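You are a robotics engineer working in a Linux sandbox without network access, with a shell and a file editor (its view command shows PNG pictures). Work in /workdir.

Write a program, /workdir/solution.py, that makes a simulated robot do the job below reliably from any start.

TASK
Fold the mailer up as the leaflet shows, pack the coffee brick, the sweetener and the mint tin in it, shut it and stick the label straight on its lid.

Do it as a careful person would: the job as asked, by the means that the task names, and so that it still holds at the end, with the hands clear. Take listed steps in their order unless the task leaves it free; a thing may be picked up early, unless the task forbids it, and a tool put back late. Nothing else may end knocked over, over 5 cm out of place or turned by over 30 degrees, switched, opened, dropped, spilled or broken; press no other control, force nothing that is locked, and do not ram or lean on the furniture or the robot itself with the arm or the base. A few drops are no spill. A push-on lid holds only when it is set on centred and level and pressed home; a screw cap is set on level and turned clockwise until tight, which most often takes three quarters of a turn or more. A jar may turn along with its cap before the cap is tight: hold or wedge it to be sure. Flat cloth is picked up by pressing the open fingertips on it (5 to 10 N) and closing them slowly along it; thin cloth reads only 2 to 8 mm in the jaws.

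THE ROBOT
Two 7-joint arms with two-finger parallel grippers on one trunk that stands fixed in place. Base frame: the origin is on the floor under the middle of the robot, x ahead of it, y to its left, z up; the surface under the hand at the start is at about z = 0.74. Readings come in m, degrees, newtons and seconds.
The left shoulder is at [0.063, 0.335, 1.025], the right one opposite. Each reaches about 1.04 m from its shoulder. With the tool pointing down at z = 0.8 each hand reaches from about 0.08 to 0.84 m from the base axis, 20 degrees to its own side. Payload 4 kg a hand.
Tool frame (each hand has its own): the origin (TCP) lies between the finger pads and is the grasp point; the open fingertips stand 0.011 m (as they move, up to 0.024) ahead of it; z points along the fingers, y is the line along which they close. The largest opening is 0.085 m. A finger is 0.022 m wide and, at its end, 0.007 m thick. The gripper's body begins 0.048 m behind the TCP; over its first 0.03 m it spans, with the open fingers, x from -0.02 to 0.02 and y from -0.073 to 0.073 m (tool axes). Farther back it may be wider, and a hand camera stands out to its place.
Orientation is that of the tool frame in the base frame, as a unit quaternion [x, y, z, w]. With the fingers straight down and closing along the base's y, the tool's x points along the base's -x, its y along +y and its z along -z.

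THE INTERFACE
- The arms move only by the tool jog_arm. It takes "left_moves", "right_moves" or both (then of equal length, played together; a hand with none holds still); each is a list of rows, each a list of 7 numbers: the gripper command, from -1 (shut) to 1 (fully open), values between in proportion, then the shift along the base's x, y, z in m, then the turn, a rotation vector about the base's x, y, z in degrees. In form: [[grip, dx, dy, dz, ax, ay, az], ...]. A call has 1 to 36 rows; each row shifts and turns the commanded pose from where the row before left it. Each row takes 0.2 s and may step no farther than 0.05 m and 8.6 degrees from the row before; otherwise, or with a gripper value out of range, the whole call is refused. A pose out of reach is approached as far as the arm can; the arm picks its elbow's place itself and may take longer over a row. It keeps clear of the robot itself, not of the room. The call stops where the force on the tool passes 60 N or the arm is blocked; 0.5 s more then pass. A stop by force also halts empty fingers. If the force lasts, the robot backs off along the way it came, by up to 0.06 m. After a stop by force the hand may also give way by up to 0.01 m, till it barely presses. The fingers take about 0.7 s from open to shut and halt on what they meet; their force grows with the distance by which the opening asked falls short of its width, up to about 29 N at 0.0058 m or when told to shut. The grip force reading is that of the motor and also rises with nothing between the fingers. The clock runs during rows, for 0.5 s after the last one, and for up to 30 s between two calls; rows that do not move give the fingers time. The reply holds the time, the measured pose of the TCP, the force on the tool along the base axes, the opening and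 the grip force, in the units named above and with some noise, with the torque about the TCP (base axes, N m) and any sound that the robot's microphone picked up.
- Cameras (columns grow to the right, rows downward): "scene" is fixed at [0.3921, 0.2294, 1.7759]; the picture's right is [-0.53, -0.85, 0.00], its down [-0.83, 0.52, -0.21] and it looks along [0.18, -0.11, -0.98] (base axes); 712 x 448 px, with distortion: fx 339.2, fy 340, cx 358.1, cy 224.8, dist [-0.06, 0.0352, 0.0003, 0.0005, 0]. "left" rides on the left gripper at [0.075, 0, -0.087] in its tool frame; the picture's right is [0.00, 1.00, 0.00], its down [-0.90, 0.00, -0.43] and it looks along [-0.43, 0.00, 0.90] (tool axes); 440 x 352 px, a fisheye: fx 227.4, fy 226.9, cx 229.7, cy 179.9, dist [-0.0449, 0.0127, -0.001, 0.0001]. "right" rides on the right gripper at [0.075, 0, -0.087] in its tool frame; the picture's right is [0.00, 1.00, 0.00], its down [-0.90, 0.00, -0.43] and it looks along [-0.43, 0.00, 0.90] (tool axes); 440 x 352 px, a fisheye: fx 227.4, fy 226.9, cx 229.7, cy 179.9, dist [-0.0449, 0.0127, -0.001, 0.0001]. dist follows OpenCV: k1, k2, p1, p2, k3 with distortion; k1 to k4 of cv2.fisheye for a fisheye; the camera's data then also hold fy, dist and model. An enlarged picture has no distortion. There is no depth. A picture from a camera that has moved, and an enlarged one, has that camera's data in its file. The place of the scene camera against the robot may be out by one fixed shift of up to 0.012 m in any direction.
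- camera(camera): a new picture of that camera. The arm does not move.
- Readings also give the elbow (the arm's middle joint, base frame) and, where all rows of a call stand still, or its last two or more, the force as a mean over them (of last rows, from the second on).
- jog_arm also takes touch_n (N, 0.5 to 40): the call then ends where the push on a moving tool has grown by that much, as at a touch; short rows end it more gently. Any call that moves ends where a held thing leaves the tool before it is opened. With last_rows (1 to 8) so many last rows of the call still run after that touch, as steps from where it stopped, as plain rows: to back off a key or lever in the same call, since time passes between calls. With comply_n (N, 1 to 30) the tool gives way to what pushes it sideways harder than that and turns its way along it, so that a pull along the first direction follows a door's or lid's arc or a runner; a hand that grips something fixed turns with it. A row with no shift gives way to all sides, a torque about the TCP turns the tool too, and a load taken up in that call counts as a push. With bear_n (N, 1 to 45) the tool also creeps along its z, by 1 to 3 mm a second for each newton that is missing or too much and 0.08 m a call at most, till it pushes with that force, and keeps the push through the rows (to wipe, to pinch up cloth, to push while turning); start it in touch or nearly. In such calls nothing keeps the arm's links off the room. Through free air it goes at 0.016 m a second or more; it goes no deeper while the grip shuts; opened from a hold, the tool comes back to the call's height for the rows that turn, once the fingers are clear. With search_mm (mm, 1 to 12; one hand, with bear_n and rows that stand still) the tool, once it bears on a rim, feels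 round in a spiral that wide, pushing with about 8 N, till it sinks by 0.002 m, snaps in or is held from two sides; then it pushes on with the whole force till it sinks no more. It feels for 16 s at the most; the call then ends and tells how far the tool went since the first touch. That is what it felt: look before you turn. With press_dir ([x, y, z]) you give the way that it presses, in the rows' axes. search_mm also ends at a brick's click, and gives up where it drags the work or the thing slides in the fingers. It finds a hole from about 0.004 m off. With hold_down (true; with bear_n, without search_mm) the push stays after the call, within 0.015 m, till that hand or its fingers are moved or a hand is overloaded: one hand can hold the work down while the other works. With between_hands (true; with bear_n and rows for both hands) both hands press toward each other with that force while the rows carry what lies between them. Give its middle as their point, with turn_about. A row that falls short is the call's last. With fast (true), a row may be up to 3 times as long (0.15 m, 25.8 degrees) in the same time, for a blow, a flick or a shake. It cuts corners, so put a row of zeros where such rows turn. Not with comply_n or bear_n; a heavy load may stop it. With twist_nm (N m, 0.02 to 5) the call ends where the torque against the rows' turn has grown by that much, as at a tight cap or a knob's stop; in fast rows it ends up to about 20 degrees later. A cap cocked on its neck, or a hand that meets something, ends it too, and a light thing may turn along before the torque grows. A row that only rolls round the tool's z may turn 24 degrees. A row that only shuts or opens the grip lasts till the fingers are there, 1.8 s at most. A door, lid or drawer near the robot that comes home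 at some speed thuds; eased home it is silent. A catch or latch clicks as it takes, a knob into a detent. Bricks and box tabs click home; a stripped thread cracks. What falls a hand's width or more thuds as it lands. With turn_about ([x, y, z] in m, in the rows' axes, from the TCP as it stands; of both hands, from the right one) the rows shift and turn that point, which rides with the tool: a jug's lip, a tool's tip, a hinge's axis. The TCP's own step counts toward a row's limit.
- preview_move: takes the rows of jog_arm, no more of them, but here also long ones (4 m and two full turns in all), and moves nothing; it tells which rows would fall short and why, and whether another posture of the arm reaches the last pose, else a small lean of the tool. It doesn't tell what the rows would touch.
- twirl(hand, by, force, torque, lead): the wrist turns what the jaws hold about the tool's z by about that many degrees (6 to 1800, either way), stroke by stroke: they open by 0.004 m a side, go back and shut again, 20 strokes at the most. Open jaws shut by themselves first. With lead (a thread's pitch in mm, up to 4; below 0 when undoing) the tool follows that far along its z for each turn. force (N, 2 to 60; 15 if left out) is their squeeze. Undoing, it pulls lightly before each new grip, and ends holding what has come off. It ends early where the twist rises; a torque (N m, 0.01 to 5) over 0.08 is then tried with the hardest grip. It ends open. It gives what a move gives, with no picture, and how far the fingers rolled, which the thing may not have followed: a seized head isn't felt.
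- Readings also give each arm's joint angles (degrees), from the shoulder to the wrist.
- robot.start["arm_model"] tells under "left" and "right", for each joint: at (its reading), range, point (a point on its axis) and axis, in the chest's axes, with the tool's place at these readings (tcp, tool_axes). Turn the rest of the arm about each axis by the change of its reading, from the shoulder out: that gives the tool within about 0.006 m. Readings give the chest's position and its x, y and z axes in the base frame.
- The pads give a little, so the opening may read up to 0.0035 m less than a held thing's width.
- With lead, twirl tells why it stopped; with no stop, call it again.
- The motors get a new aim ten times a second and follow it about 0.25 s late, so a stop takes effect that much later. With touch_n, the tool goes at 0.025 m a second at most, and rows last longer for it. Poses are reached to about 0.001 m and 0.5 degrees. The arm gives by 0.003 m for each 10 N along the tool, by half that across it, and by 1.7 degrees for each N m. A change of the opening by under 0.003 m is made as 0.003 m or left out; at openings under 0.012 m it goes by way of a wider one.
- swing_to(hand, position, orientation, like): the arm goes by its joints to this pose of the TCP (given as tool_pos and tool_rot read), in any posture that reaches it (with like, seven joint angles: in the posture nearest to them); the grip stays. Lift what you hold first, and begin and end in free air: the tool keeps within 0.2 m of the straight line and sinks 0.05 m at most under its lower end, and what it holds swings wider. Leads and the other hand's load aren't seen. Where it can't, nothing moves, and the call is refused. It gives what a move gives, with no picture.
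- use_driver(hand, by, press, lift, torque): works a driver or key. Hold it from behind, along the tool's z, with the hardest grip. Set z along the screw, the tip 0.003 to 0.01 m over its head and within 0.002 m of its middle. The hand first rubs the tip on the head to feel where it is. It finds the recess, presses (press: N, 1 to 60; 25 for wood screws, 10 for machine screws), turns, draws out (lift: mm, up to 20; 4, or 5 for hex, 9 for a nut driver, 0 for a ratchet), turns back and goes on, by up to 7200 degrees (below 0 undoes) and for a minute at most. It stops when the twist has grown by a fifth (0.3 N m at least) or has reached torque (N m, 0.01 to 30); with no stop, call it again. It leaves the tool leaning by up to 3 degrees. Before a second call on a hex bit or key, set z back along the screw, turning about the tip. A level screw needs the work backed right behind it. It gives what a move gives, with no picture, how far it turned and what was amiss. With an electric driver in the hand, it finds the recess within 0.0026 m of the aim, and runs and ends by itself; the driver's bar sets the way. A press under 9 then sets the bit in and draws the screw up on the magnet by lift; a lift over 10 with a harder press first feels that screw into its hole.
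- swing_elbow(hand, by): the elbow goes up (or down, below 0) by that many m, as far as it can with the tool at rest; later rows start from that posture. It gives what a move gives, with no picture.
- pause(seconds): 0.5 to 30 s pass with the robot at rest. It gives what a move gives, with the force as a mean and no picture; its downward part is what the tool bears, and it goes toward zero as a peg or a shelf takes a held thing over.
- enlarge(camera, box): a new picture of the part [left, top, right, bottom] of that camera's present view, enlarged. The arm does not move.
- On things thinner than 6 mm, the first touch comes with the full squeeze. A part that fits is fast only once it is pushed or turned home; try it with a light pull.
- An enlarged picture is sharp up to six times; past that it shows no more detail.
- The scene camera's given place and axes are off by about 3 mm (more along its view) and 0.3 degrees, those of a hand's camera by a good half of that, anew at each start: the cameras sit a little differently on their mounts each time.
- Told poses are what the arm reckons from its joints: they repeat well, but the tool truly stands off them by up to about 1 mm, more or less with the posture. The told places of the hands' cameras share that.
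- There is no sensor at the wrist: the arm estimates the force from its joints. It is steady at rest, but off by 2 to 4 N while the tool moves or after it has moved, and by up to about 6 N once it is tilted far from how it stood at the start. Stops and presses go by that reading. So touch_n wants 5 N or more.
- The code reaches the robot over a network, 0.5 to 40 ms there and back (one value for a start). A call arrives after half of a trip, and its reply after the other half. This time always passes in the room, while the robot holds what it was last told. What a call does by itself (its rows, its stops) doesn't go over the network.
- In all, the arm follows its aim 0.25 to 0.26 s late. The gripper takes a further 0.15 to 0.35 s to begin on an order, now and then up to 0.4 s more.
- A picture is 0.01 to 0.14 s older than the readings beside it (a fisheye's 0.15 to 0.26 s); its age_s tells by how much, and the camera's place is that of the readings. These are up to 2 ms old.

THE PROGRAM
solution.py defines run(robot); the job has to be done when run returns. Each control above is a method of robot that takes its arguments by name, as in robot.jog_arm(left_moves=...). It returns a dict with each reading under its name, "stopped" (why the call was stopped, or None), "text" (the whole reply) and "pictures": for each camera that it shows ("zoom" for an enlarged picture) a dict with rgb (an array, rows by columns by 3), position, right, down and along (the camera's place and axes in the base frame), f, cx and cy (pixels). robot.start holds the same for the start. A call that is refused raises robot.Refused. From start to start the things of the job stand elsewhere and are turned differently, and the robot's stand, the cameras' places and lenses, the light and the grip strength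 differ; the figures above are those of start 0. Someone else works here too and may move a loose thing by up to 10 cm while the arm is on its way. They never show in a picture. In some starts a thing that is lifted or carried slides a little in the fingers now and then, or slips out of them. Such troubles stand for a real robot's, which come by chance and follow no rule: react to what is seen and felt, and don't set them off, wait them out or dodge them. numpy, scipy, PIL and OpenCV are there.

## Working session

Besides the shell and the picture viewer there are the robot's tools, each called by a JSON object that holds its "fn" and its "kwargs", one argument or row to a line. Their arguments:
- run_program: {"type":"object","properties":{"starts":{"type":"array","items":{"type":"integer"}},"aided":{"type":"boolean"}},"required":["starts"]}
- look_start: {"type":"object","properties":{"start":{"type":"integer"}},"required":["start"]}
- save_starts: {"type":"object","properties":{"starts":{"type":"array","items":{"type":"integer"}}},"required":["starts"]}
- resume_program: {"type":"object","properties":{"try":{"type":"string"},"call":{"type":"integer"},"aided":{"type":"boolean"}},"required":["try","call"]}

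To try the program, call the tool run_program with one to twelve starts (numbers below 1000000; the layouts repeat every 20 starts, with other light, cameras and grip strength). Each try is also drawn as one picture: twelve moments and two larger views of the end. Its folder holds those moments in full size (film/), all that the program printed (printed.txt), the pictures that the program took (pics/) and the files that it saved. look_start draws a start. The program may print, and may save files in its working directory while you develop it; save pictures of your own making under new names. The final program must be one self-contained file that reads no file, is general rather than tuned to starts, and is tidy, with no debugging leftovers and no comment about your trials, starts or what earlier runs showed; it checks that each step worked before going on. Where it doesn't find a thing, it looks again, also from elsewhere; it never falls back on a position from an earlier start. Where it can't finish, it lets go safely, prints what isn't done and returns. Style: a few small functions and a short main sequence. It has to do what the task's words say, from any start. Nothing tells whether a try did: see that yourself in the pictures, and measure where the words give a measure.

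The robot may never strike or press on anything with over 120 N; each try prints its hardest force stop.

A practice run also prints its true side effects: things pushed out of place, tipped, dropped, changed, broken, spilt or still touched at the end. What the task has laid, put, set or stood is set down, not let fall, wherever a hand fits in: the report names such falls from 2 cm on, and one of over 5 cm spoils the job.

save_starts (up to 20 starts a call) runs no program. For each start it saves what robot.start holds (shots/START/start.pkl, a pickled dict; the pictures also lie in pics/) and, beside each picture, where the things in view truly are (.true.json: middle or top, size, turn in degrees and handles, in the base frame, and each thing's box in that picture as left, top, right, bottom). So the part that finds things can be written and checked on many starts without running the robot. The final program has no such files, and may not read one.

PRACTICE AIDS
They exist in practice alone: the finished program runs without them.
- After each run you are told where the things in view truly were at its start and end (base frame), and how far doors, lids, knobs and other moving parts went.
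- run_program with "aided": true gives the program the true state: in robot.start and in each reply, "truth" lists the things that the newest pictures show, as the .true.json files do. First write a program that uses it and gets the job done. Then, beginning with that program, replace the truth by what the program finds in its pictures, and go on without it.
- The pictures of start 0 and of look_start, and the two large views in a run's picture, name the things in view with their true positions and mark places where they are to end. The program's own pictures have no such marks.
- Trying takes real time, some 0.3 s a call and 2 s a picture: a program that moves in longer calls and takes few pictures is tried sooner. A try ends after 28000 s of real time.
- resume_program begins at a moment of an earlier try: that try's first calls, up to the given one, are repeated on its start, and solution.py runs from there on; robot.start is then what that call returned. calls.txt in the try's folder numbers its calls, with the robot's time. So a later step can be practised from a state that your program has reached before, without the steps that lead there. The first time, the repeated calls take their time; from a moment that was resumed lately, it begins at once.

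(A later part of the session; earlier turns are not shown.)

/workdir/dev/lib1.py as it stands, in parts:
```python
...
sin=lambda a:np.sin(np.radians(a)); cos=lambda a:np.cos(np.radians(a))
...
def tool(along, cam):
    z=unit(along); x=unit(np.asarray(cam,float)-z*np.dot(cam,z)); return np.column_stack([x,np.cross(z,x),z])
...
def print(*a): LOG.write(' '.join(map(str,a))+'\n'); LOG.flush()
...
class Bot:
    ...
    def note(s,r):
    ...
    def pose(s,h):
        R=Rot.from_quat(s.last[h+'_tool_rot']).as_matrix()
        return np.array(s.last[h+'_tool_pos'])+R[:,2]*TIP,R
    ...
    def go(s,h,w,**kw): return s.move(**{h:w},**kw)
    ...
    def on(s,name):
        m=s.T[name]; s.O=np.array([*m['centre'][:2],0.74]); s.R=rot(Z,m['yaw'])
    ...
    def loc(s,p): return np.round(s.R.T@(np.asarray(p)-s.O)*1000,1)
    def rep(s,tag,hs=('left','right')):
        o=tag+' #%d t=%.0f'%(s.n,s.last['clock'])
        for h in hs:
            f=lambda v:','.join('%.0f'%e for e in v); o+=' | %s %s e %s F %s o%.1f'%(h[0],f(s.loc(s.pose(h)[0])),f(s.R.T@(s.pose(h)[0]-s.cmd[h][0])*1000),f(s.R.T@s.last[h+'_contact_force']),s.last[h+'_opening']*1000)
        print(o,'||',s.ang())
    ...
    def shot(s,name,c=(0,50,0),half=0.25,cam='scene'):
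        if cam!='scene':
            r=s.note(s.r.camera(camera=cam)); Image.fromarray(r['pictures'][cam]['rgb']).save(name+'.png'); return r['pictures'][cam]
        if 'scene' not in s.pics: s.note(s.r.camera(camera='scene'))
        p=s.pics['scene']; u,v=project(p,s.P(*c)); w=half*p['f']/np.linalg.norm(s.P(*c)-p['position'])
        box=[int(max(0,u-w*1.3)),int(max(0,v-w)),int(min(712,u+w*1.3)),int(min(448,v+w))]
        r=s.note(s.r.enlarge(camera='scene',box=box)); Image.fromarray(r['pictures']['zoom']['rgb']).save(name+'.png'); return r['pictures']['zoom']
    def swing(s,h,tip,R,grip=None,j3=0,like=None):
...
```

```bash
cd /workdir; cat dev/s2.py; cat dev/s3.py; cat dev/e5.py; cat dev/e7h.py; cat dev/e7.py; cat dev/kin.py; cat dev/ortho.py; cat last.sh mont.py
```

```text
LEAN=tool((0,0.4,-1),(0,1,0))
def pick(b,h,name,R0,w):
    t=b.T[name]; p=b.loc(t['centre']); a=t['yaw']-b.T['mailer']['yaw']-90 if 'tin' not in name else 0
    a=(a+90)%180-90; R=rot(Z,a)@R0
    b.go(h,[(-280,-60,140),(p[0],p[1],130,R,80)]); b.go(h,(p[0],p[1],7),speed=0.12); f0=b.last[h+'_contact_force'][2]; b.go(h,(0,),wait=3); b.rep('grip '+name,[h])
    b.go(h,(p[0],p[1],120),wait=3); b.rep('lifted',[h])
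def put(b,h,R,x,y,w,slide=None):
    b.go(h,[(-280,-60,130,R),(x,y-35,130),(x,y,85)]); b.go(h,(x,y,10),speed=0.08); b.rep('down',[h])
    if slide is not None: b.go(h,(slide,y,10),speed=0.05); x=slide
    b.go(h,(x,y,9),speed=0.03); b.go(h,(w+5,),wait=2); b.rep('put',[h]); b.go(h,[(x,y,80),(x,y-35,130)]); 
def pack(b):
    h='left'
    b.swing(h,(-300,-30,170),LEAN,80)
    pick(b,h,'coffee brick',LEAN,48); put(b,h,LEAN,-34,2,48)
    pick(b,h,'sweetener',LEAN,46); put(b,h,LEAN,32,2,46,11)
    R=tool((0,0,-1),(-1,0,0)); pick(b,h,'mint tin',R,51); put(b,h,R,65,-4,51,47)
    b.go(h,(-250,-50,200)); b.shot('packed',c=(0,0,30),half=0.17); b.rep('packed'); b.frame()
def wall_hold(b,h,s):
    b.go(h,[(s*200,-40,170,tool((-s*0.62,0,-1),(s,0,0)),60),(s*112,-15,130)]); hold(b,h,s*104,-15,z=62,n=32,side=(s*8,0)); b.rep('hold',[h])
def wing(b,h,s,peak=184):
    def at(a,r=48,z=130):
        az=np.interp(a,[0,60,160],[0,10,50]); o=np.interp(a,[0,60,160],[8,6,4])
        return (s*(92.5+r*cos(a)-o*sin(a)*-1),66.5-r*sin(a)+o*cos(a),z,tool((-s*cos(az),sin(az),-0.75),Z))
    b.go(h,[(s*230,60,190,at(0)[3],0),(s*190,100,165),(s*143,95,130)])
    for A in ((0,20,45,70,90,120,145,165,peak),):
        b.go(h,[at(a) for a in A],speed=0.08); b.rep('wing%d'%A[-1],[h])
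    b.go(h,[at(a) for a in (160,140,115,90,75)]+[(s*200,-20,190)],speed=0.1); b.rep('rest',[h])

def shut_lid(b,h):
    H=np.array([66.5,70.1])
    def clamp(al,psi,r=48,w=82):
        L=np.array([-cos(al),sin(al)]); N=np.array([sin(al),cos(al)]); C=H+129.6*L
        f=180-al+psi; F=C+r*np.array([cos(f),sin(f)])+1.2*np.array([sin(f),-cos(f)])
        q=F-H-1.2*N; u=q@L-np.sqrt(w*w-(q@N)**2); B=H+u*L+1.2*N
        d=unit(B-F); a=np.array([d[1],-d[0]]); c=(F+B)/2+a*12.5
        return (0,c[0],c[1],tool((0,a[0],a[1]),(1,0,0)),w)
    R=tool((0,0,-1),(1,0,0))
    def back(al,u): return (0,66.5-u*cos(al)+1.2*sin(al)-41,70.1+u*sin(al)+1.2*cos(al)-12.5,R,82)
    b.go(h,[(230,0,240,R,82),(0,42,250),(0,42,172)])
    b.go(h,[back(*a) for a in ((88,112),(78,112),(68,112),(58,108),(50,90))],speed=0.06); b.rep('lid')
    for a in ((46,90),(40,96),(34,104),(30,109),(26,109),(22,107,38)):
        b.go(h,clamp(*a),speed=0.04)
    def down(al,u,t):
        B=H+u*np.array([-cos(al),sin(al)])+1.2*np.array([sin(al),cos(al)]); a=np.array([sin(t),-cos(t)]); c=B-42*np.array([cos(t),sin(t)])+12.5*a
        return (0,*c,tool((0,*a),(1,0,0)),84)
    for a in ((18,56,0),(12,56,-4),(6,56,-7),(0,56,-10),(-4,56,-10),(-8,56,-10)): b.go(h,down(*a),speed=0.04); b.rep('home',[h])
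    b.go(h,(0,-35,110)); b.rep('off',[h]); assert b.T['mailer lid']['now']>80; b.go(h,(0,-50,110,R,0),wait=2); b.go(h,(0,-50,75),speed=0.05); b.go(h,(0,-50,62),speed=0.03,wait=3); b.rep('press',[h]); b.go(h,[(0,-50,150),(250,-50,200)]); b.shot('shut',c=(0,0,80),half=0.15); b.rep('shut',[h])
def fold_flap(b,h):
    R=tool((0,0,-1),(1,0,0)); f=lambda y,z,w=60:(0,y+w/2,z-6,R,w)
    b.go(h,[(230,0,290,R,60),(200,120,290),f(85,290),f(80,246)])
    b.go(h,[f(y,z) for y,z in ((58,244),(42,238),(28,222),(20,200),(20,178),(26,160))],speed=0.06); b.rep('flap',[h])
    b.go(h,(0,55,150,30),speed=0.04,wait=1); b.rep('c30',[h]); b.go(h,(0,64,150,0),speed=0.04,wait=3); b.rep('c0',[h])
    b.go(h,(0,50,152,50),wait=2); b.go(h,[f(24,165),f(18,185),f(18,215),f(18,240),(230,0,250)],speed=0.1); b.shot('flap',c=(0,0,100),half=0.2); b.rep('rest',[h])
def fold_flap(b,h):
    R=tool((0,0,-1),(1,0,0)); f=lambda y,z,w=60:(0,y+w/2,z-6,R,w)
    b.go(h,[(230,0,290,R,60),(200,120,290),f(85,290),f(80,246)])
    b.go(h,[f(y,z) for y,z in ((58,244),(42,238),(28,222),(20,200),(20,178),(24,166))],speed=0.06); b.rep('flap',[h])
    b.go(h,[f(18,185),f(18,215),f(18,240),f(18,270),(230,0,270)],speed=0.1); b.shot('flap',c=(0,0,100),half=0.2); b.rep('rest',[h])
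def shut_lid(b,h):
    H=np.array([66.5,70.1])
    def clamp(al,psi,r=48,w=82):
        L=np.array([-cos(al),sin(al)]); N=np.array([sin(al),cos(al)]); C=H+129.6*L
        f=180-al+psi; F=C+r*np.array([cos(f),sin(f)])+1.2*np.array([sin(f),-cos(f)])
        q=F-H-1.2*N; u=q@L-np.sqrt(w*w-(q@N)**2); B=H+u*L+1.2*N
        d=unit(B-F); a=np.array([d[1],-d[0]]); c=(F+B)/2+a*12.5
        return (0,c[0],c[1],tool((0,a[0],a[1]),(1,0,0)),w)
    R=tool((0,0,-1),(1,0,0))
    def down(al,u,t):
        B=H+u*np.array([-cos(al),sin(al)])+1.2*np.array([sin(al),cos(al)]); a=np.array([sin(t),-cos(t)]); c=B-42*np.array([cos(t),sin(t)])+12.5*a
        return (0,*c,tool((0,*a),(1,0,0)),84)
    b.go(h,[(230,0,270,R,84),(0,42,270),(0,42,200)])
    for a in ((88,122,0),(78,120,-3),(70,118,-10),(60,112,-18)): b.go(h,down(*a),speed=0.06); b.rep('lid',[h])
    for a in ((50,55),(46,70),(40,90),(34,104),(30,109),(26,109),(22,107,38)):
        b.go(h,clamp(*a),speed=0.04); b.rep('clamp',[h])
    for a in ((18,56,0),(12,56,-4),(6,56,-7),(0,56,-10),(-4,56,-10),(-8,56,-10)): b.go(h,down(*a),speed=0.04); b.rep('home',[h])
    b.go(h,(0,-35,110)); b.rep('off',[h])
def main(b):
    b.only=('lid','tf','llw','rlw')
    b.note(b.r.camera(camera='scene')); b.frame()
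    wall_hold(b,'left',-1)
    fold_flap(b,'right')
    b.swing('right',(230,0,200),tool((-1,0,-0.75),Z),0)
    wing(b,'right',1)
    unhold(b,'left',130); b.sync('left'); b.go('left',(-230,-30,200)); b.frame()
    b.swing('right',(200,-40,170),tool((-0.62,0,-1),(1,0,0)),60)
    wall_hold(b,'right',1)
    b.swing('left',(-230,0,200),tool((1,0,-0.75),Z),0)
    wing(b,'left',-1)
    unhold(b,'right',130); b.sync('right'); b.go('right',(230,-30,200)); b.frame()
    b.swing('left',(-200,-40,170),tool((0.62,0,-1),(-1,0,0)),60)
    wall_hold(b,'left',-1)
    shut_lid(b,'right')
    for t in (1,2,4,15):
        b.pause(t); b.note(b.r.camera(camera='scene')); b.rep('t',[])
    unhold(b,'left',130); b.sync('left'); b.go('left',(-230,-30,200)); b.go('right',(230,-30,200))
    for t in (1,30):
        b.pause(t); b.note(b.r.camera(camera='scene')); b.rep('t',[])
    b.shot('end',c=(0,0,80),half=0.15)
def LR(beta,a):
    f=np.array([0,cos(beta),-sin(beta)]); return tool(cos(a)*f+sin(a)*X,(cos(a)*X-sin(a)*f)*np.sign(a))
def at(beta,s,yf=-15.8,x=0,n=0,z=75,a=35): return (x,yf-s*cos(beta)+n*sin(beta),z+s*sin(beta)+n*cos(beta),LR(beta,a))
def lab(b,tag=''):
    b.note(b.r.camera(camera='left')); t=b.T['label']; f=b.T.get('label feeder'); h='left'; s=lambda v:','.join('%.0f'%e for e in v)
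    print(tag,'t=%.0f'%b.last['clock'],'tip',s(b.loc(b.pose(h)[0])),'F',s(b.R.T@b.last[h+'_contact_force']),'o%.1f'%(b.last[h+'_opening']*1000),'label',s(b.loc(t['centre'])),t['yaw'],t['tilt'],t['foot_top_z'],'feeder',f and s(b.loc(f['centre'])))
def init(b):
    b.only=('x',); h='left'; b.note(b.r.camera(camera=h)); b.O=np.array([0.611,-0.319,0.74]); b.R=rot(Z,-100)
    b.grip[h]=-1; b.sync(h); b.cmd[h]=b.parse(h,at(15,16))[:2]
def tug(b,h,B,d,wait=3,speed=0.04,s=16,x=0):
    p0=b.loc(b.pose(h)[0]); w=at(B,s,x=x); q=np.add(w[:3],d); b.go(h,tuple(q),speed=speed,wait=wait)
    p=b.loc(b.pose(h)[0]); f=b.R.T@b.last[h+'_contact_force']; free=np.linalg.norm(p-p0)>0.6*np.linalg.norm(q-p0)
    print('tug',d,'t=%.0f'%b.last['clock'],p,f,'o%.1f'%(b.last[h+'_opening']*1000),free)
    if free: b.go(h,(q[0],q[1]-10,q[2]+50),speed=0.15); lab(b,'up')
    else: b.go(h,w,speed=0.06)
    return free
def line(b,h,tag): 
    p=b.loc(b.pose(h)[0]); print(tag,'t=%.1f'%b.last['clock'],p,b.R.T@b.last[h+'_contact_force'],'o%.2f'%(b.last[h+'_opening']*1000),b.last[h+'_finger_force']); return p
def main(b):
    b.only=('x',); h='left'; b.note(b.r.camera(camera=h)); b.on('label'); B=15; x=-28; line(b,h,'0')
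    b.go(h,at(B,14,x=x,n=3),speed=0.05)
    b.go(h,[(0,),at(B,17,x=x,n=6),at(B,20,x=x,n=12)],speed=0.03); p=line(b,h,'lift'); lab(b)
    if p[2]>86: b.go(h,(p[0],p[1]-5,p[2]+60)); lab(b); return
    b.go(h,at(B,16,x=x))
    for g in (0.1,0.25):
        b.go(h,(g,),wait=3); line(b,h,'g%s'%g)
        b.go(h,at(B,19,x=x-3,n=3),speed=0.02,wait=8); line(b,h,' pull'); b.go(h,at(B,16,x=x))
    lab(b)
import numpy as np,pickle
from scipy.spatial.transform import Rotation as Rot
from scipy.optimize import least_squares
D=pickle.load(open('/workdir/shots/0/start.pkl','rb')); AM=D['arm_model']; CH=np.array([0,0,1.025])
def fk(h,q,pts=False):
    m=AM[h]; R=np.eye(3); t=np.zeros(3); P=[]
    for a,p,d in zip(np.array(m['axis']),np.array(m['point']),np.radians(np.array(q)-m['at'])):
        P.append(R@p+t+CH)
        r=Rot.from_rotvec(a/np.linalg.norm(a)*d).as_matrix(); t=t+R@(p-r@p); R=R@r
    T=R@np.array(m['tool_axes']).T; p=R@np.array(m['tcp'])+t+CH
    return (p,T,np.array(P)) if pts else (p,T)
def ik(h,tip,R,q0=None,j3=0):
    lim=np.array(AM[h]['range']); t=tip-R[:,2]*0.0235; w=t-R[:,2]*0.31; sg=1 if h=='right' else -1
    best=None
    for j7 in ((0,120,-120) if q0 is None else (None,)):
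        q=np.array([np.degrees(np.arctan2(sg*w[1]+0.335,w[0]-0.06)),40,j3,85,0,55,j7],float) if q0 is None else np.clip(q0,lim[:,0]+1e-3,lim[:,1]-1e-3)
        def f(x):
            p,T=fk(h,x); return np.r_[(p-t)*1000,Rot.from_matrix(T@R.T).as_rotvec()*300,(x[2]-q[2])*0.01]
        s=least_squares(f,q,bounds=(lim[:,0],lim[:,1])); e=np.linalg.norm(s.fun[:6])
        if best is None or e<best[1]-0.05: best=(s.x,e)
    return best
def tool(along,cam):
    z=np.array(along,float); z/=np.linalg.norm(z); x=np.array(cam,float)-z*np.dot(cam,z); x/=np.linalg.norm(x); return np.column_stack([x,np.cross(z,x),z])
RM=Rot.from_euler('z',-90,degrees=True).as_matrix()
def chk(h,c,p,along,cam):
    q,e=ik(h,np.array([c[0],c[1],0.74])+RM@np.array(p)/1000,RM@tool(along,cam)); print(h[0],c,p,along,cam,np.round(q).astype(int),'err %.1f'%e)
if __name__=='__main__':
    print(fk('right',AM['right']['at'])[0],fk('left',AM['left']['at'])[0])
    for xc in (0.40,0.42,0.44,0.46):
        for l in (0,0.36,0.7,1):
            chk('right',(xc,0),(45,346,0),(-l,0,-1),(0,1,0))
import pickle,json,glob,sys,numpy as np,cv2
src=open('/workdir/dev/lib1.py').read().split('TIP=')[0]; exec(src)
def truth(s):
    T={}
    for f in glob.glob(f'/workdir/shots/{s}/pics/*.true.json'):
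        j=json.load(open(f))
        for t in (j if isinstance(j,list) else j['things']): T[t['name'] if 'capsule' not in t['name'] else t['name']+str(t['centre'])]=t
    return T
def start(s): return pickle.load(open(f'/workdir/shots/{s}/start.pkl','rb'))
def ortho(p,z=0.74,res=0.004):
    x,y=np.meshgrid(np.arange(1.1,0.1,-res),np.arange(0.62,-0.62,-res),indexing='ij')
    uv=project(p,np.stack([x,y,0*x+z],-1)).astype(np.float32)
    return cv2.remap(np.asarray(p['rgb']),uv[...,0],uv[...,1],cv2.INTER_LINEAR)
if __name__=='__main__':
    ims=[]
    for s in range(20):
        st=start(s); p=st['pictures']['scene']; o=ortho(p).copy(); T=truth(s)
        for x in (0.2,0.4,0.6,0.8): cv2.line(o,(0,int((1.1-x)/0.004)),(12,int((1.1-x)/0.004)),(255,0,0),1)
        cv2.putText(o,str(s),(14,16),0,0.6,(255,255,0),2); ims.append(o)
        print(s,np.round(p['position'],2).tolist(),round(p['f']),[(n[:9],np.round(t['centre'][:2],2).tolist()) for n,t in T.items() if 'leaflet' in n and 'mailer' in n],sorted({n.split('[')[0] for n in T if not n.startswith('mailer') and 'capsule' not in n and 'pod' not in n}-{'label','label feeder','mint tin','sweetener','coffee brick'}) if s<2 else '')
    Image.fromarray(np.vstack([np.hstack(ims[i:i+5]) for i in range(0,20,5)])).save('/tmp/a.png')
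#!/bin/bash
# usage: last.sh [cols width pics...]
d=$(ls -d /workdir/runs/* | tail -1); cd $d; echo $d; cat log.txt | cut -c1-220
rm -f /tmp/a.png; if [ $# -gt 0 ]; then c=$1; w=$2; shift; shift; if [ $# -eq 0 ]; then set -- $(ls *.png | grep -v film); fi; python3 /workdir/mont.py $c $w $(ls $@ halt.png 2>/dev/null | uniq); fi
import sys
from PIL import Image, ImageDraw
import os
def mont(files,out,cols=2,w=712,label=True):
    ims=[Image.open(f).convert('RGB') for f in files]
    ims=[im.resize((w,int(im.size[1]*w/im.size[0])),Image.LANCZOS) for im in ims]
    h=max(im.size[1] for im in ims)
    W=Image.new('RGB',(w*cols,h*((len(ims)+cols-1)//cols)))
    for j,im in enumerate(ims):
        if label:
            d=ImageDraw.Draw(im); t=os.path.basename(files[j])[:-4]
            d.rectangle([0,0,7*len(t),12],fill=(0,0,0)); d.text((2,0),t,fill=(255,255,0))
        W.paste(im,((j%cols)*w,(j//cols)*h))
    W.save(out)
if __name__=='__main__':
    mont(sys.argv[3:],'/tmp/a.png',int(sys.argv[1]),int(sys.argv[2]))
```

```bash
cd /workdir; ls runs | tail -40 | tr '\n' ' '; ls runs/053*/ runs/053*/film runs/053*/pics | head -80; python3 dev/ortho.py | cut -c1-200
```

```text
047_start2 048_start2 049_start2 050_start2 051_start2 052_start2 053_start2 054_start2 055_start2 056_start2 057_start2 058_start2 059_start2 060_start3 061_start3 062_start3 063_start0 064_start3 065_start3 066_start2 067_start2 068_start2 069_start2 070_start2 071_start2 072_start2 073_start2 074_start2 075_start2 076_start10 076_start13 076_start17 076_start3 076_start5 076_start8 077_start10 077_start16 077_start2 077_start3 078_start3 runs/053_start2/:
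calls.txt
end.png
film
film.png
flap.png
log.txt
pics
printed.txt
solution.py

runs/053_start2/film:
00_585s.png
01_585s.png
02_617s.png
03_650s.png
04_691s.png
05_722s.png
06_724s.png
07_729s.png
08_744s.png
09_752s.png
10_783s.png
11_783s.png

runs/053_start2/pics:
349_zoom.json
349_zoom.png
350_scene.json
350_scene.png
359_zoom.json
359_zoom.png
413_scene.json
413_scene.png
415_scene.json
415_scene.png
417_scene.json
417_scene.png
419_scene.json
419_scene.png
425_scene.json
425_scene.png
427_scene.json
427_scene.png
428_zoom.json
428_zoom.png
0 [0.39, 0.23, 1.78] 339 [] []
1 [0.34, -0.06, 1.82] 435 [] []
2 [0.35, -0.21, 1.8] 523 [] 
3 [0.27, 0.03, 1.81] 445 [] 
4 [0.26, 0.11, 1.77] 368 [] 
5 [0.3, -0.05, 1.78] 358 [] 
6 [0.24, -0.18, 2.13] 546 [] 
7 [0.37, 0.03, 1.85] 424 [] 
8 [0.19, -0.18, 1.85] 519 [] 
9 [0.06, -0.35, 2.07] 558 [] 
10 [0.22, -0.05, 2.14] 558 [] 
11 [0.33, 0.07, 1.84] 452 [] 
12 [0.18, -0.14, 2.12] 558 [] 
13 [0.21, -0.01, 1.83] 483 [] 
14 [0.36, 0.0, 1.76] 449 [] 
15 [0.21, 0.0, 1.74] 465 [] 
16 [0.16, 0.09, 1.81] 390 [] 
17 [0.34, -0.1, 1.81] 418 [] 
18 [0.33, -0.11, 1.86] 439 [] 
19 [0.19, -0.12, 1.76] 416 [] 
```

View /tmp/a.png

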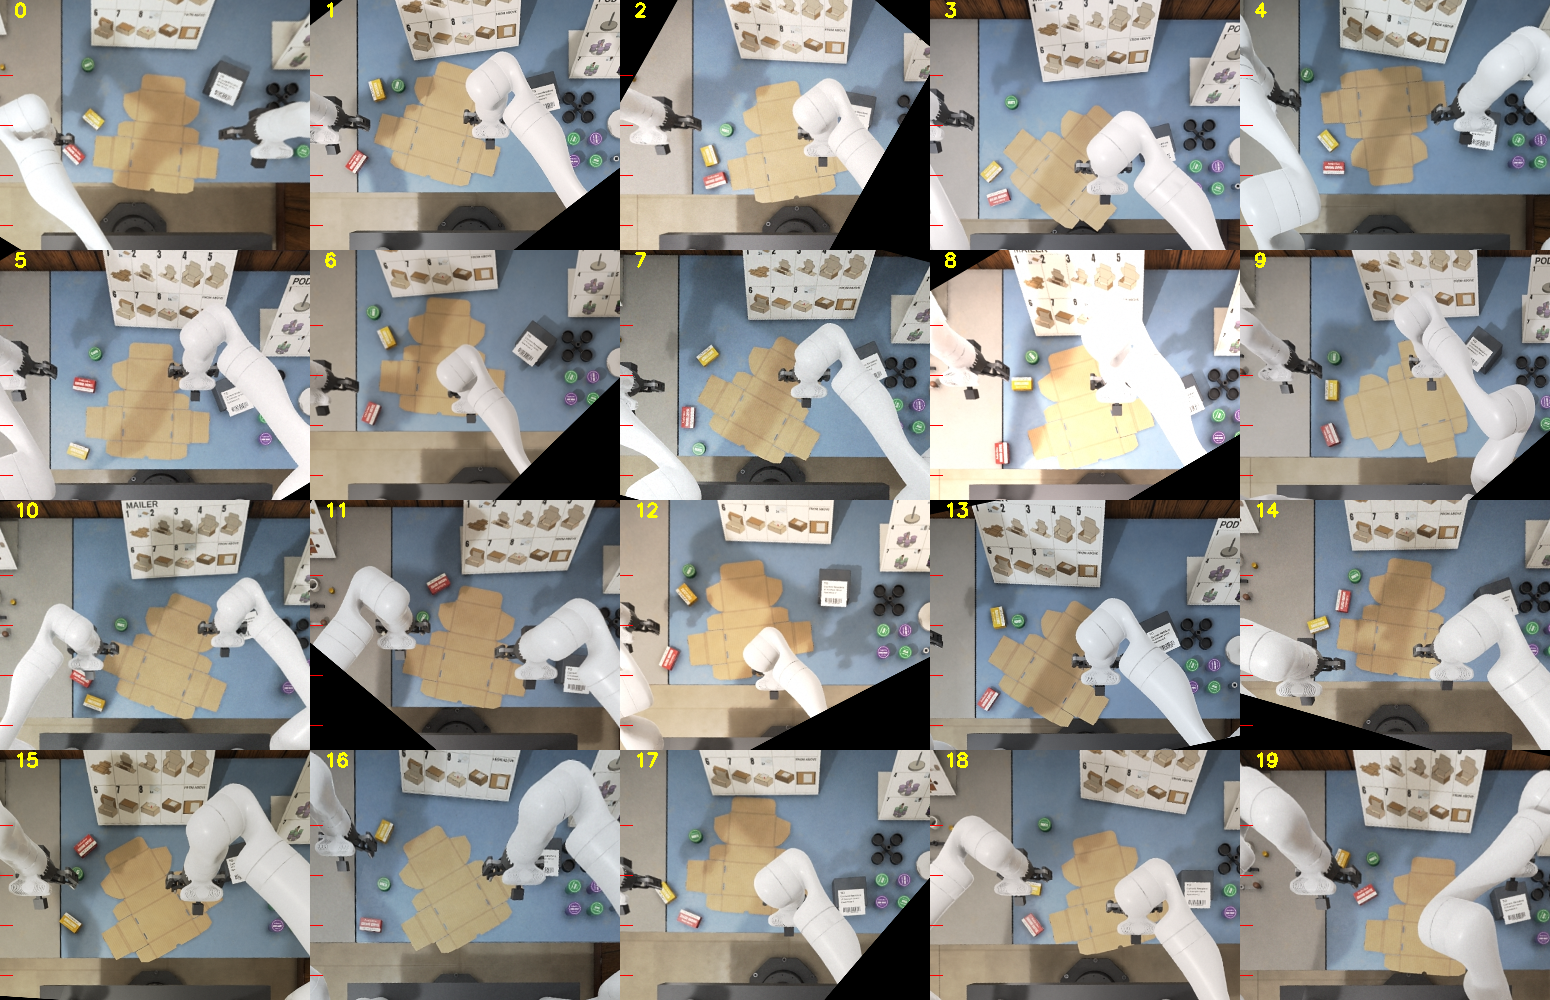

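View /workdir/runs/053_start2/film.png

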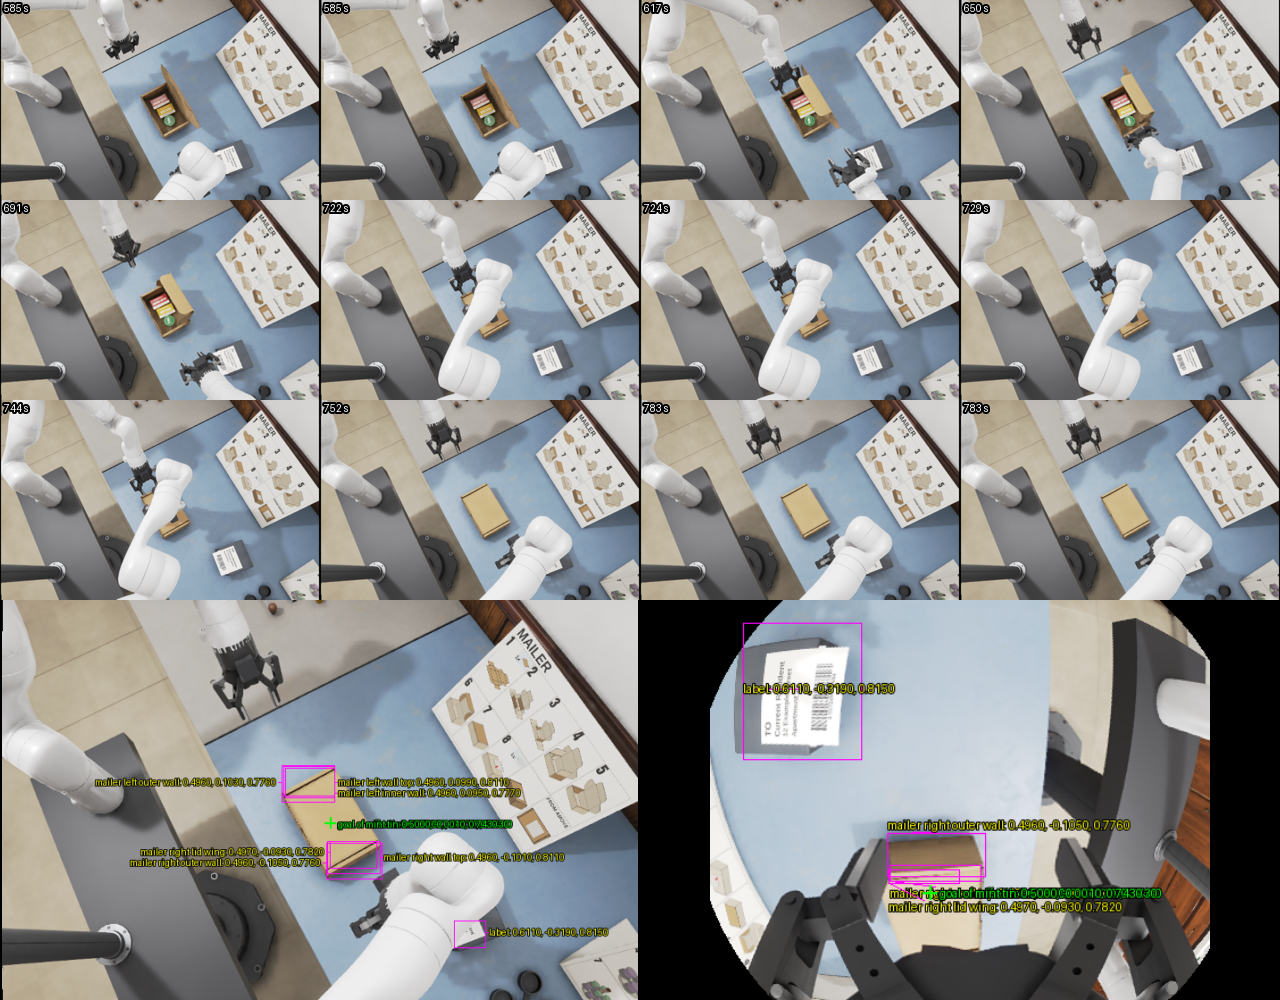

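```bash
cd /workdir; for r in 032 039 042 043 050; do echo == $r; cut -c1-170 runs/${r}_start2/log.txt | grep -v swing | awk -F'\\|\\|' '{split($1,a,"|"); print a[1] "||" $2}' | cut -c1-150 | head -70; done 2>/dev/null | head -150
```

```text
== 032
caged #6 t=33 || [ 0.8 -1.2] -80.0 0 
slid #7 t=35 || [  0.2 -44.7] -90.0 0 
free #8 t=37 || [0. 0.] -90.0 0 
[0.4, -0.07, 0.742] -90.0||
pried #18 t=62 || [1. 1.] -90.0 0 fw=32
pried #23 t=71 || [0. 0.] -90.0 0 fw=56
fold #28 t=89 || [0. 0.] -90.0 0 fw=153 lfe=-51 rfe=-51
rest #29 t=91 || [0. 0.] -90.0 0 fw=91 lfe=-26 rfe=-26
pried #40 t=114 || [-3. -2.] -91.0 0 tf=29
pried #45 t=124 || [0. 0.] -91.0 0 tf=50
over #46 t=125 || [0. 0.] -91.0 0 tf=104
fold #48 t=129 || [0. 0.] -91.0 0 tf=133
rest #49 t=130 || [0. 0.] -91.0 0 tf=67
pinch #59 t=147 || [1. 2.] -91.0 0 lfe=-26 lid=2 tf=97
arc #60 t=153 || [0. 0.] -91.0 0 fw=90 lfe=-26 liw=5 low=-8 lwt=3 lid=6 tf=-10
let go #65 t=163 || [1. 0.] -91.0 0 bw=59 lfe=-26 tf=18
lid124 #66 t=171 || [1. 0.] -91.0 0 bw=124 fw=90
lid135 #67 t=172 || [1. 0.] -91.0 0 bw=134 fw=90
lid145 #68 t=172 || [1. 0.] -91.0 0 bw=138 fw=90 lbe=-3 rbe=-3
lid152 #69 t=173 || [1. 0.] -91.0 0 bw=141 fw=90 lbe=-7 rbe=-7
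lid158 #70 t=174 || [1. 0.] -91.0 0 bw=143 fw=90 lbe=-12 rbe=-12
held #72 t=185 || [1. 0.] -91.0 0 bw=151 fw=90 lbe=-39 rbe=-39
back #75 t=191 || [0. 0.] -91.0 0 lbe=-17 lfe=-26 rbe=-17
back #76 t=191 || [0. 0.] -91.0 0 lbe=-17 lfe=-26 rbe=-17
wall #79 t=200 || [-0.9 -3. ] -91.0 0 bw=88 fw=90 lbe=-17 lfe=-26 rfe=-26
carried #83 t=204 || [-0. -1.] -90.0 0 bw=85 fw=90 lbe=-17 lfe=-26 rfe=-26 tf=21
ear90 #90 t=216 || [-2.  1.] -90.0 0 bw=85 fw=87 lbe=-17 lfe=-26 rbe=-17 rfe=84
ear #92 t=224 || [-2.  1.] -90.0 0 bw=85 fw=86 lbe=-17 lfe=-26 rbe=-17 rfe=128
rest #94 t=227 || [-2.  1.] -90.0 0 bw=85 fw=86 lbe=-17 lfe=-26 rfe=74
ear90 #96 t=232 || [-8.  9.] -84.0 0 bw=92 fw=85 lbe=-17 lfe=-26 rbe=78 rfe=75
ear #98 t=239 || [-7.  9.] -84.0 0 bw=89 fw=84 lbe=-17 lfe=-26 rbe=111 rfe=105
rest #100 t=242 || [-7.  9.] -84.0 0 bw=88 fw=84 lbe=-17 lfe=-26 rfe=74
== 039
lid124 #1 t=170 || [-0.1  4. ] -90.0 0 bw=129 fw=90
lid140 #3 t=174 || [-0.1  3. ] -90.0 0 bw=139 fw=90 lbe=-7 rbe=-7
lid152 #5 t=177 || [-0.1  3. ] -90.0 0 bw=146 fw=90 lbe=-22 rbe=-22
lid160 #7 t=181 || [-0.1  3. ] -90.0 0 bw=151 fw=90 lbe=-36 rbe=-36
lid165 #9 t=184 || [-0.1  3. ] -90.0 0 bw=157 fw=81 lbe=-59 lid=-6 rbe=-59
held #12 t=190 || [-0.1  3. ] -90.0 0 bw=159 fw=74 lbe=-69 lid=-7 rbe=-69
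back #15 t=196 || [0. 0.] -90.0 0 lbe=-37 lfe=-26 rbe=-37
back #16 t=196 || [0. 0.] -90.0 0 lbe=-37 lfe=-26 rbe=-37
wall #19 t=204 || [ 9. -4.] -90.0 0 bw=94 fw=90 lbe=-37 lfe=-26 rfe=-26
carried #23 t=209 || [ 9. -2.] -90.0 0 bw=92 fw=90 lbe=-37 lfe=-26 rfe=-26 tf=21
ear90 #31 t=226 || [0. 0.] -90.0 0 bw=91 fw=92 lbe=-37 lfe=-26 rbe=-37 rfe=86
ear #33 t=230 || [0. 0.] -90.0 0 bw=91 fw=80 lbe=-37 lfe=-26 rbe=-37 rfe=160
rest #35 t=233 || [0. 0.] -90.0 0 bw=91 fw=80 lbe=-37 lfe=-26
ear90 #37 t=239 || [0. 0.] -90.0 0 bw=90 fw=80 lbe=-37 lfe=-26 rbe=87 rfe=89
ear #39 t=243 || [0. 0.] -90.0 0 bw=84 fw=80 lbe=-37 lfe=-26 rbe=157 rfe=117
rest #41 t=246 || [0. 0.] -90.0 0 bw=84 fw=80 lbe=-37 lfe=-26 rbe=87
fw #43 t=250 || [0. 0.] -90.0 0 bw=84 fw=92 lbe=-37 lfe=-26 rbe=87 rfe=89
bw #45 t=258 || [0. 0.] -90.0 0 bw=92 fw=91 lbe=-37 lfe=-26 lid=8 tf=27
squared #47 t=262 || [0. 0.] -90.0 0 bw=92 fw=91 lbe=-37 lfe=-26 rbe=87 rfe=89
pried #52 t=272 || [0. 0.] -90.0 0 bw=92 fw=91 lbe=-37 lfe=-26 riw=16 rwt=22
creased #54 t=277 || [-1.  0.] -90.0 0 bw=92 fw=91 lfe=-26 rbe=87 rfe=89 riw=127 row=3 rwt=22
pried #60 t=287 || [-1.  0.] -90.0 0 bw=92 fw=91 lbe=-37 lfe=-26 rbe=88 rfe=89 riw=69 row=37 rwt=14
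up #63 t=290 || [-1.  0.] -90.0 0 bw=91 fw=91 lfe=-26 rbe=90 rfe=90 riw=68 row=90 rwt=12
rest #66 t=292 || [-1.  0.] -90.0 0 bw=91 fw=91 lbe=-37 lfe=-26 riw=68 rwt=11
roll #69 t=297 || [-1.  0.] -90.0 0 bw=91 fw=91 lfe=-26 rbe=88 rfe=89 riw=80 row=46 rwt=12
roll #71 t=299 || [-1.  0.] -90.0 0 bw=91 fw=91 lfe=-26 rbe=88 rfe=89 riw=96 row=50 rwt=15
roll #73 t=300 || [-1.  0.] -90.0 0 bw=91 fw=91 lfe=-26 rbe=89 rfe=89 riw=78 row=68 rwt=12
roll #75 t=302 || [-1.  0.] -90.0 0 bw=91 fw=91 lfe=-26 rbe=89 rfe=89 riw=70 row=84 rwt=12
roll #77 t=303 || [-1.  0.] -90.0 0 bw=91 fw=91 lfe=-26 rbe=89 rfe=89 riw=81 row=84 rwt=13
roll #79 t=305 || [-1.  0.] -90.0 0 bw=91 fw=91 lfe=-26 rbe=89 rfe=89 riw=93 row=84 rwt=15
roll #81 t=306 || [-1.  0.] -90.0 0 bw=91 fw=91 lfe=-26 rbe=89 rfe=89 riw=104 row=85 rwt=17
roll #83 t=308 || [-1.  0.] -90.0 0 bw=91 fw=91 lfe=-26 rbe=90 rfe=90 riw=117 row=87 rwt=19
roll #85 t=310 || [-1.  0.] -90.0 0 bw=91 fw=91 lbe=-37 lfe=-26 rbe=90 rfe=90 riw=129 row=89 rwt=22
roll #87 t=312 || [-1.  0.] -90.0 0 bw=91 fw=91 lbe=-37 lfe=-26 rbe=90 rfe=90 riw=133 row=90 rwt=28
   STOP stopped in row 2 (right hand): the held thing left the tool; the commanded pose is now the||
pinch #90 t=315 || [0. 0.] -90.0 0 bw=91 fw=91 lbe=-37 lfe=-26 rbe=90 rfe=90 riw=122 row=90 rwt=58
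done #94 t=320 || [ 8. -2.] -90.0 0 bw=91 fw=91 lbe=-37 lfe=-26 rfe=89
== 042
   STOP stopped in row 3 (right hand): the held thing left the tool; the commanded pose is now the||
c11 #3 t=316 || [ 1. -0.] -90.0 0 bw=91 fw=91 lbe=-37 lfe=-26 rbe=90 rfe=90 riw=124 row=90 rwt=51
z5 #4 t=318 || [ 1. -0.] -90.0 0 bw=91 fw=91 lbe=-37 lfe=-26 rbe=90 rfe=90 riw=121 row=90 rwt=56
shut #5 t=320 || [ 1. -0.] -90.0 0 bw=91 fw=91 lbe=-37 lfe=-26 rbe=90 rfe=90 riw=121 row=90 rwt=59
z2 #6 t=321 || [ 1. -0.] -90.0 0 bw=91 fw=91 lbe=-37 lfe=-26 rbe=90 rfe=90 riw=120 row=90 rwt=60
   wait #7 t=324 || [ 1. -1.] -89.0 0 bw=91 fw=91 lbe=-37 lfe=-26 rbe=90 rfe=90 riw=118 row=90 rwt=62
[] [-0.38, 0.4, 0.03]||
z-1 #8 t=325 || [ 1. -1.] -89.0 0 bw=91 fw=91 lbe=-37 lfe=-26 rbe=90 rfe=90 riw=117 row=90 rwt=63
   wait #9 t=329 || [0. 0.] -89.0 0 bw=91 fw=91 lbe=-37 lfe=-26 rbe=90 rfe=90 riw=112 row=90 rwt=68
[] [-0.32, 0.76, -0.1]||
z-4 #10 t=330 || [0. 0.] -89.0 0 bw=91 fw=91 lbe=-37 lfe=-26 rbe=90 rfe=90 riw=108 row=90 rwt=72
   wait #11 t=333 || [0. 0.] -89.0 0 bw=91 fw=91 lbe=-37 lfe=-26 rbe=90 rfe=90 riw=100 row=90 rwt=81
['heard: click, click'] [-0.31, 1.71, 0.11]||
z-7 #12 t=334 || [0. 0.] -89.0 0 bw=91 fw=91 lbe=-37 lfe=-26 rbe=90 rfe=90 riw=99 row=90 rwt=82
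   wait #13 t=338 || [-1. -1.] -89.0 0 bw=91 fw=91 lbe=-37 lfe=-26 rbe=90 rfe=90 riw=92 row=90 rwt=88
[] [-0.46, 0.29, -0.15]||
z-9 #14 t=339 || [-1. -1.] -89.0 0 bw=91 fw=91 lbe=-37 lfe=-26 rbe=90 rfe=90 riw=92 row=90 rwt=88
   wait #15 t=343 || [-1. -1.] -89.0 0 bw=91 fw=91 lbe=-37 lfe=-26 rbe=90 rfe=90 riw=90 row=90 rwt=90
[] [-0.37, 2.18, 0.12]||
up #16 t=343 || [-1. -1.] -89.0 0 bw=91 fw=91 lbe=-37 lfe=-26 rbe=90 rfe=90 riw=90 row=90 rwt=90
up #17 t=344 || [-1. -1.] -89.0 0 bw=91 fw=91 lbe=-37 lfe=-26 rbe=90 rfe=90 riw=90 row=90 rwt=90
up #18 t=345 || [-1. -1.] -89.0 0 bw=91 fw=91 lbe=-37 lfe=-26 rbe=90 rfe=90 riw=90 row=90 rwt=90
up #19 t=346 || [-1. -1.] -89.0 1 bw=91 fw=91 lbe=-37 lfe=-26 rbe=90 rfe=90 riw=90 row=90 rwt=90
open #20 t=347 || [-0. -1.] -89.0 0 bw=91 fw=91 lbe=-37 lfe=-26 rbe=90 rfe=90 riw=90 row=90 rwt=89
top #23 t=352 || [-0. -1.] -89.0 0 bw=91 fw=91 lfe=-26 rbe=90 rfe=90 riw=90 row=90 rwt=89
top #24 t=353 || [-0. -1.] -89.0 0 bw=91 fw=91 lfe=-26 rbe=90 rfe=90 riw=90 row=90 rwt=89
top #25 t=354 || [-0. -1.] -89.0 0 bw=91 fw=91 lfe=-26 rbe=90 rfe=90 riw=90 row=90 rwt=90
top #26 t=355 || [-0. -1.] -89.0 0 bw=91 fw=91 lfe=-26 rbe=90 rfe=90 riw=86 row=90 rwt=94
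top #27 t=356 || [-0. -1.] -89.0 0 bw=91 fw=91 lfe=-26 rbe=90 rfe=90 riw=86 row=90 rwt=94
done #30 t=358 || [-0. -1.] -89.0 0 bw=91 fw=91 lbe=-37 lfe=-26 riw=86 row=90
== 043
wall #6 t=376 || [-0.9 -4. ] -92.0 0 bw=91 fw=90 lfe=-26 rbe=90 rfe=90 riw=87 row=90 rwt=93
carried #11 t=382 || [-1. -2.] -90.0 0 bw=91 fw=90 lfe=-26 rbe=90 rfe=90 riw=87 row=90 rwt=93 tf=24
ear90 #19 t=396 || [0. 0.] -90.0 0 bw=91 fw=90 lfe=86 rbe=90 rfe=90 riw=87 row=90 rwt=93
ear #21 t=400 || [0. 0.] -90.0 0 bw=91 fw=86 lfe=168 rbe=90 rfe=90 riw=87 row=90 rwt=93
rest #23 t=404 || [0. 0.] -90.0 0 bw=91 fw=88 rbe=90 rfe=90 riw=87 row=90 rwt=93
ear90 #25 t=409 || [0. 0.] -90.0 0 fw=88 lbe=86 lfe=93 rbe=90 rfe=90 riw=87 row=90 rwt=92
ear #27 t=413 || [0. 0.] -90.0 0 bw=86 fw=88 lbe=158 lfe=122 rbe=90 rfe=90 riw=88 row=90 rwt=92
rest #29 t=417 || [0. 0.] -90.0 0 bw=88 fw=88 rbe=90 rfe=90 riw=88 row=90 rwt=92
fw #31 t=421 || [0. 2.] -91.0 0 bw=88 fw=91 lbe=88 lfe=93 rbe=90 rfe=90 riw=88 row=90 rwt=92
bw #33 t=430 || [0. 2.] -91.0 0 bw=91 fw=91 lid=10 rbe=90 rfe=90 riw=88 row=90 rwt=91 tf=28
squared #35 t=434 || [0. 2.] -91.0 0 bw=91 fw=91 lbe=88 lfe=93 rbe=90 rfe=90 riw=88 row=90 rwt=91
pried #40 t=444 || [1. 1.] -91.0 0 bw=91 fw=91 liw=25 lwt=16 rbe=90 rfe=90 riw=88 row=90 rwt=91
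creased #42 t=449 || [1. 1.] -90.0 0 fw=91 lbe=88 lfe=93 liw=138 low=3 lwt=10 rbe=90 rfe=90 riw=88 row=90
pried #48 t=459 || [1. 1.] -90.0 0 bw=91 fw=91 liw=78 low=38 lwt=4 rbe=90 rfe=90 riw=88 row=90 rwt=91
up #51 t=462 || [1. 1.] -90.0 0 fw=91 lbe=91 lfe=93 liw=75 low=90 lwt=3 rbe=90 rfe=90 riw=88 row=90
rest #54 t=465 || [1. 1.] -90.0 0 bw=91 fw=91 liw=75 lwt=3 rbe=90 rfe=90 riw=88 row=90 rwt=91
roll #56 t=473 || [1. 1.] -90.0 0 fw=91 lbe=90 lfe=90 liw=136 low=90 lwt=22 rbe=90 rfe=90 riw=88 row=90
c11 #58 t=476 || [1. 1.] -90.0 0 fw=91 lbe=90 lfe=90 liw=124 low=90 lwt=52 rbe=90 rfe=90 riw=88 row=90
   STOP stopped in row 6 (left hand): the held thing left the tool; the commanded pose is now the ||
shut #61 t=481 || [ 2. -0.] -90.0 0 fw=91 lbe=90 lfe=90 liw=121 low=90 lwt=59 rbe=90 rfe=90 riw=88 row=90
bear #62 t=487 || [ 2. -0.] -91.0 0 fw=91 lbe=90 lfe=90 liw=104 low=90 lwt=76 rbe=90 rfe=90 riw=88 row=90
   TEXT heard: click, click||
bear #63 t=493 || [3. 1.] -91.0 0 fw=91 lbe=90 lfe=90 liw=93 low=90 lwt=87 rbe=90 rfe=90 riw=88 row=90
open #64 t=494 || [2. 1.] -90.0 0 fw=91 lbe=90 lfe=90 liw=93 low=90 lwt=88 rbe=90 rfe=90 riw=88 row=90
done #67 t=497 || [1. 1.] -90.0 0 bw=91 fw=91 liw=93 low=90 rbe=90 rfe=90 riw=88 row=90 rwt=91
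end #70 t=503 || [ 6. 10.] -85.0 0 lfe=90 liw=93 low=90 lwt=87 rfe=90 riw=88 row=90 rw
== 050
grip coffee brick #7 t=529 || [0. 0.] -90.0 0 llw=-1 rlw=-0
lifted #8 t=531 || [0. 0.] -90.0 0 llw=-1 rlw=-0
down #10 t=538 || [0. 0.] -90.0 0 lid=-1
put #12 t=540 || [-1.  0.] -90.0 0 lid=-1
grip sweetener #16 t=548 || [-1.  0.] -90.0 0 llw=-1 rlw=-0
lifted #17 t=550 || [-1.  0.] -90.0 0 llw=-1 rlw=-0
down #19 t=555 || [-1.  0.] -90.0 0 lid=-1
put #22 t=558 || [-1.  0.] -90.0 0 
grip mint tin #26 t=569 || [-1.  0.] -90.0 0 llw=1 lid=0 rlw=-0
lifted #27 t=571 || [-1.  0.] -90.0 0 llw=1 lid=0 rlw=-0 tf=23
down #29 t=577 || [-1.  0.] -90.0 0 lid=-1 rlw=-0
put #32 t=580 || [-1.  0.] -90.0 0 lid=-1 rlw=-0
packed #35 t=585 || [-1. -1.] -90.0 0 llw=1 rlw=-0
hold #40 t=592 || [0. 0.] -90.0 0 llw=1 lid=-1 rlw=-0 tf=22
flap #42 t=600 || [0. 1.] -90.0 0 llw=-1 lid=4 rlw=-0 tf=137
c30 #43 t=601 || [0. 1.] -90.0 0 llw=-1 lid=-1 rlw=-0 tf=151
c0 #44 t=602 || [1. 1.] -90.0 0 llw=-1 lid=-0 rlw=-0 tf=172
rest #47 t=608 || [ 1. -0.] -90.0 0 llw=-1 lid=-1 rlw=-0 tf=90
wing184 #51 t=629 || [ 2. -0.] -91.0 0 llw=-1 lid=-8 rlw=172 tf=90
rest #52 t=632 || [ 2. -0.] -91.0 0 llw=-1 lid=-1 rlw=89 tf=90
```

```bash
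cd /workdir; cat > dev/e8.py <<'E'
def LR(beta,a):
    f=np.array([0,cos(beta),-sin(beta)]); return tool(cos(a)*f+sin(a)*X,(cos(a)*X-sin(a)*f)*np.sign(a))
def lab(b,tag='',h='right'):
    b.note(b.r.camera(camera=h)); t=b.T['label']; s=lambda v:','.join('%.0f'%e for e in v)
    print(tag,'t=%.0f'%b.last['clock'],'tip',s(b.loc(b.pose(h)[0])),'F',s(b.R.T@b.last[h+'_contact_force']),'o%.1f'%(b.last[h+'_opening']*1000),'label',s(b.loc(t['centre'])),t['yaw'],t['tilt'],t['foot_top_z'])
def main(b):
    b.only=('x',); h='right'
    if 'label' not in b.T: b.note(b.r.camera(camera=h))
    b.on('label'); k=int(round(b.T['label']['centre'][0]*100))
    B,A,B2={48:(45,-50,45),38:(45,-50,25),68:(35,-50,35),66:(45,-35,30)}.get(k,(45,-50,45)); print(B,A,B2,b.T['label'])
    def at(s,n,x=0,yf=-15.8,z=75,B=B,back=0):
        R=LR(B,A); return (*(np.array([x,yf-s*cos(B)+n*sin(B),z+s*sin(B)+n*cos(B)])-R[:,2]*back),R)
    w=at(16,-12,back=70); b.swing(h,np.add(w[:3],(0,0,50)),w[3],44)
    b.go(h,w); lab(b,'near'); b.shot('near',cam=h)
    b.go(h,at(15,-12),speed=0.08,wait=1); b.shot('in',cam=h); lab(b,'in')
    b.go(h,[(*at(15,-2),20),(*at(14,3),10)],speed=0.03)
    b.go(h,[(0,),at(17,6),at(20,12)],speed=0.03); lab(b,'lift')
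    b.go(h,at(16,0,z=160,yf=-10,B=B2),wait=3); lab(b,'up'); b.shot('up',cam=h); b.shot('ups',c=(0,0,110),half=0.12)
    y0=35.5-15.8
    b.go(h,[at(16,0,z=75+z,yf=y0+63.3-np.sqrt(63.3**2-min(z,55)**2),B=B2) for z in (70,55,45)],speed=0.08,wait=1); lab(b,'z45')
    b.go(h,[at(16,0,z=75+z,yf=y0+63.3-np.sqrt(63.3**2-z**2),B=B2) for z in (35,25,15,6)],speed=0.06,wait=1); lab(b,'laid'); b.shot('laid',cam=h)
    b.swing('left',(-25,62,150),tool((0.55,0,-1),(-1,0,0)),0)
    b.go('left',(-25,62,85)); b.go('left',(-25,62,73),speed=0.04,wait=2); b.rep('hold'); lab(b,'held')
    b.go(h,(*at(16,3,z=81,yf=y0,B=B2),12),wait=2); lab(b,'open')
    b.go(h,at(50,3,z=81,yf=y0,B=B2),speed=0.04); lab(b,'out')
    b.go(h,at(50,3,z=130,yf=y0,B=B2,back=80)); lab(b,'away'); b.shot('away',cam=h)
    b.go('left',(-25,62,120)); lab(b,'free')
    R=tool((0.3,0,-1),(-1,0,0))
    b.go('left',[(0,35,100,R),(0,35,74),(0,35,90),(0,3,90),(0,3,74),(0,3,150)],speed=0.06); lab(b,'pressed'); b.shot('end',cam='left'); print(b.T['label'])
E
cat dev/lib1.py dev/s1.py dev/e8.py > solution.py
```

```text
(no output)
```

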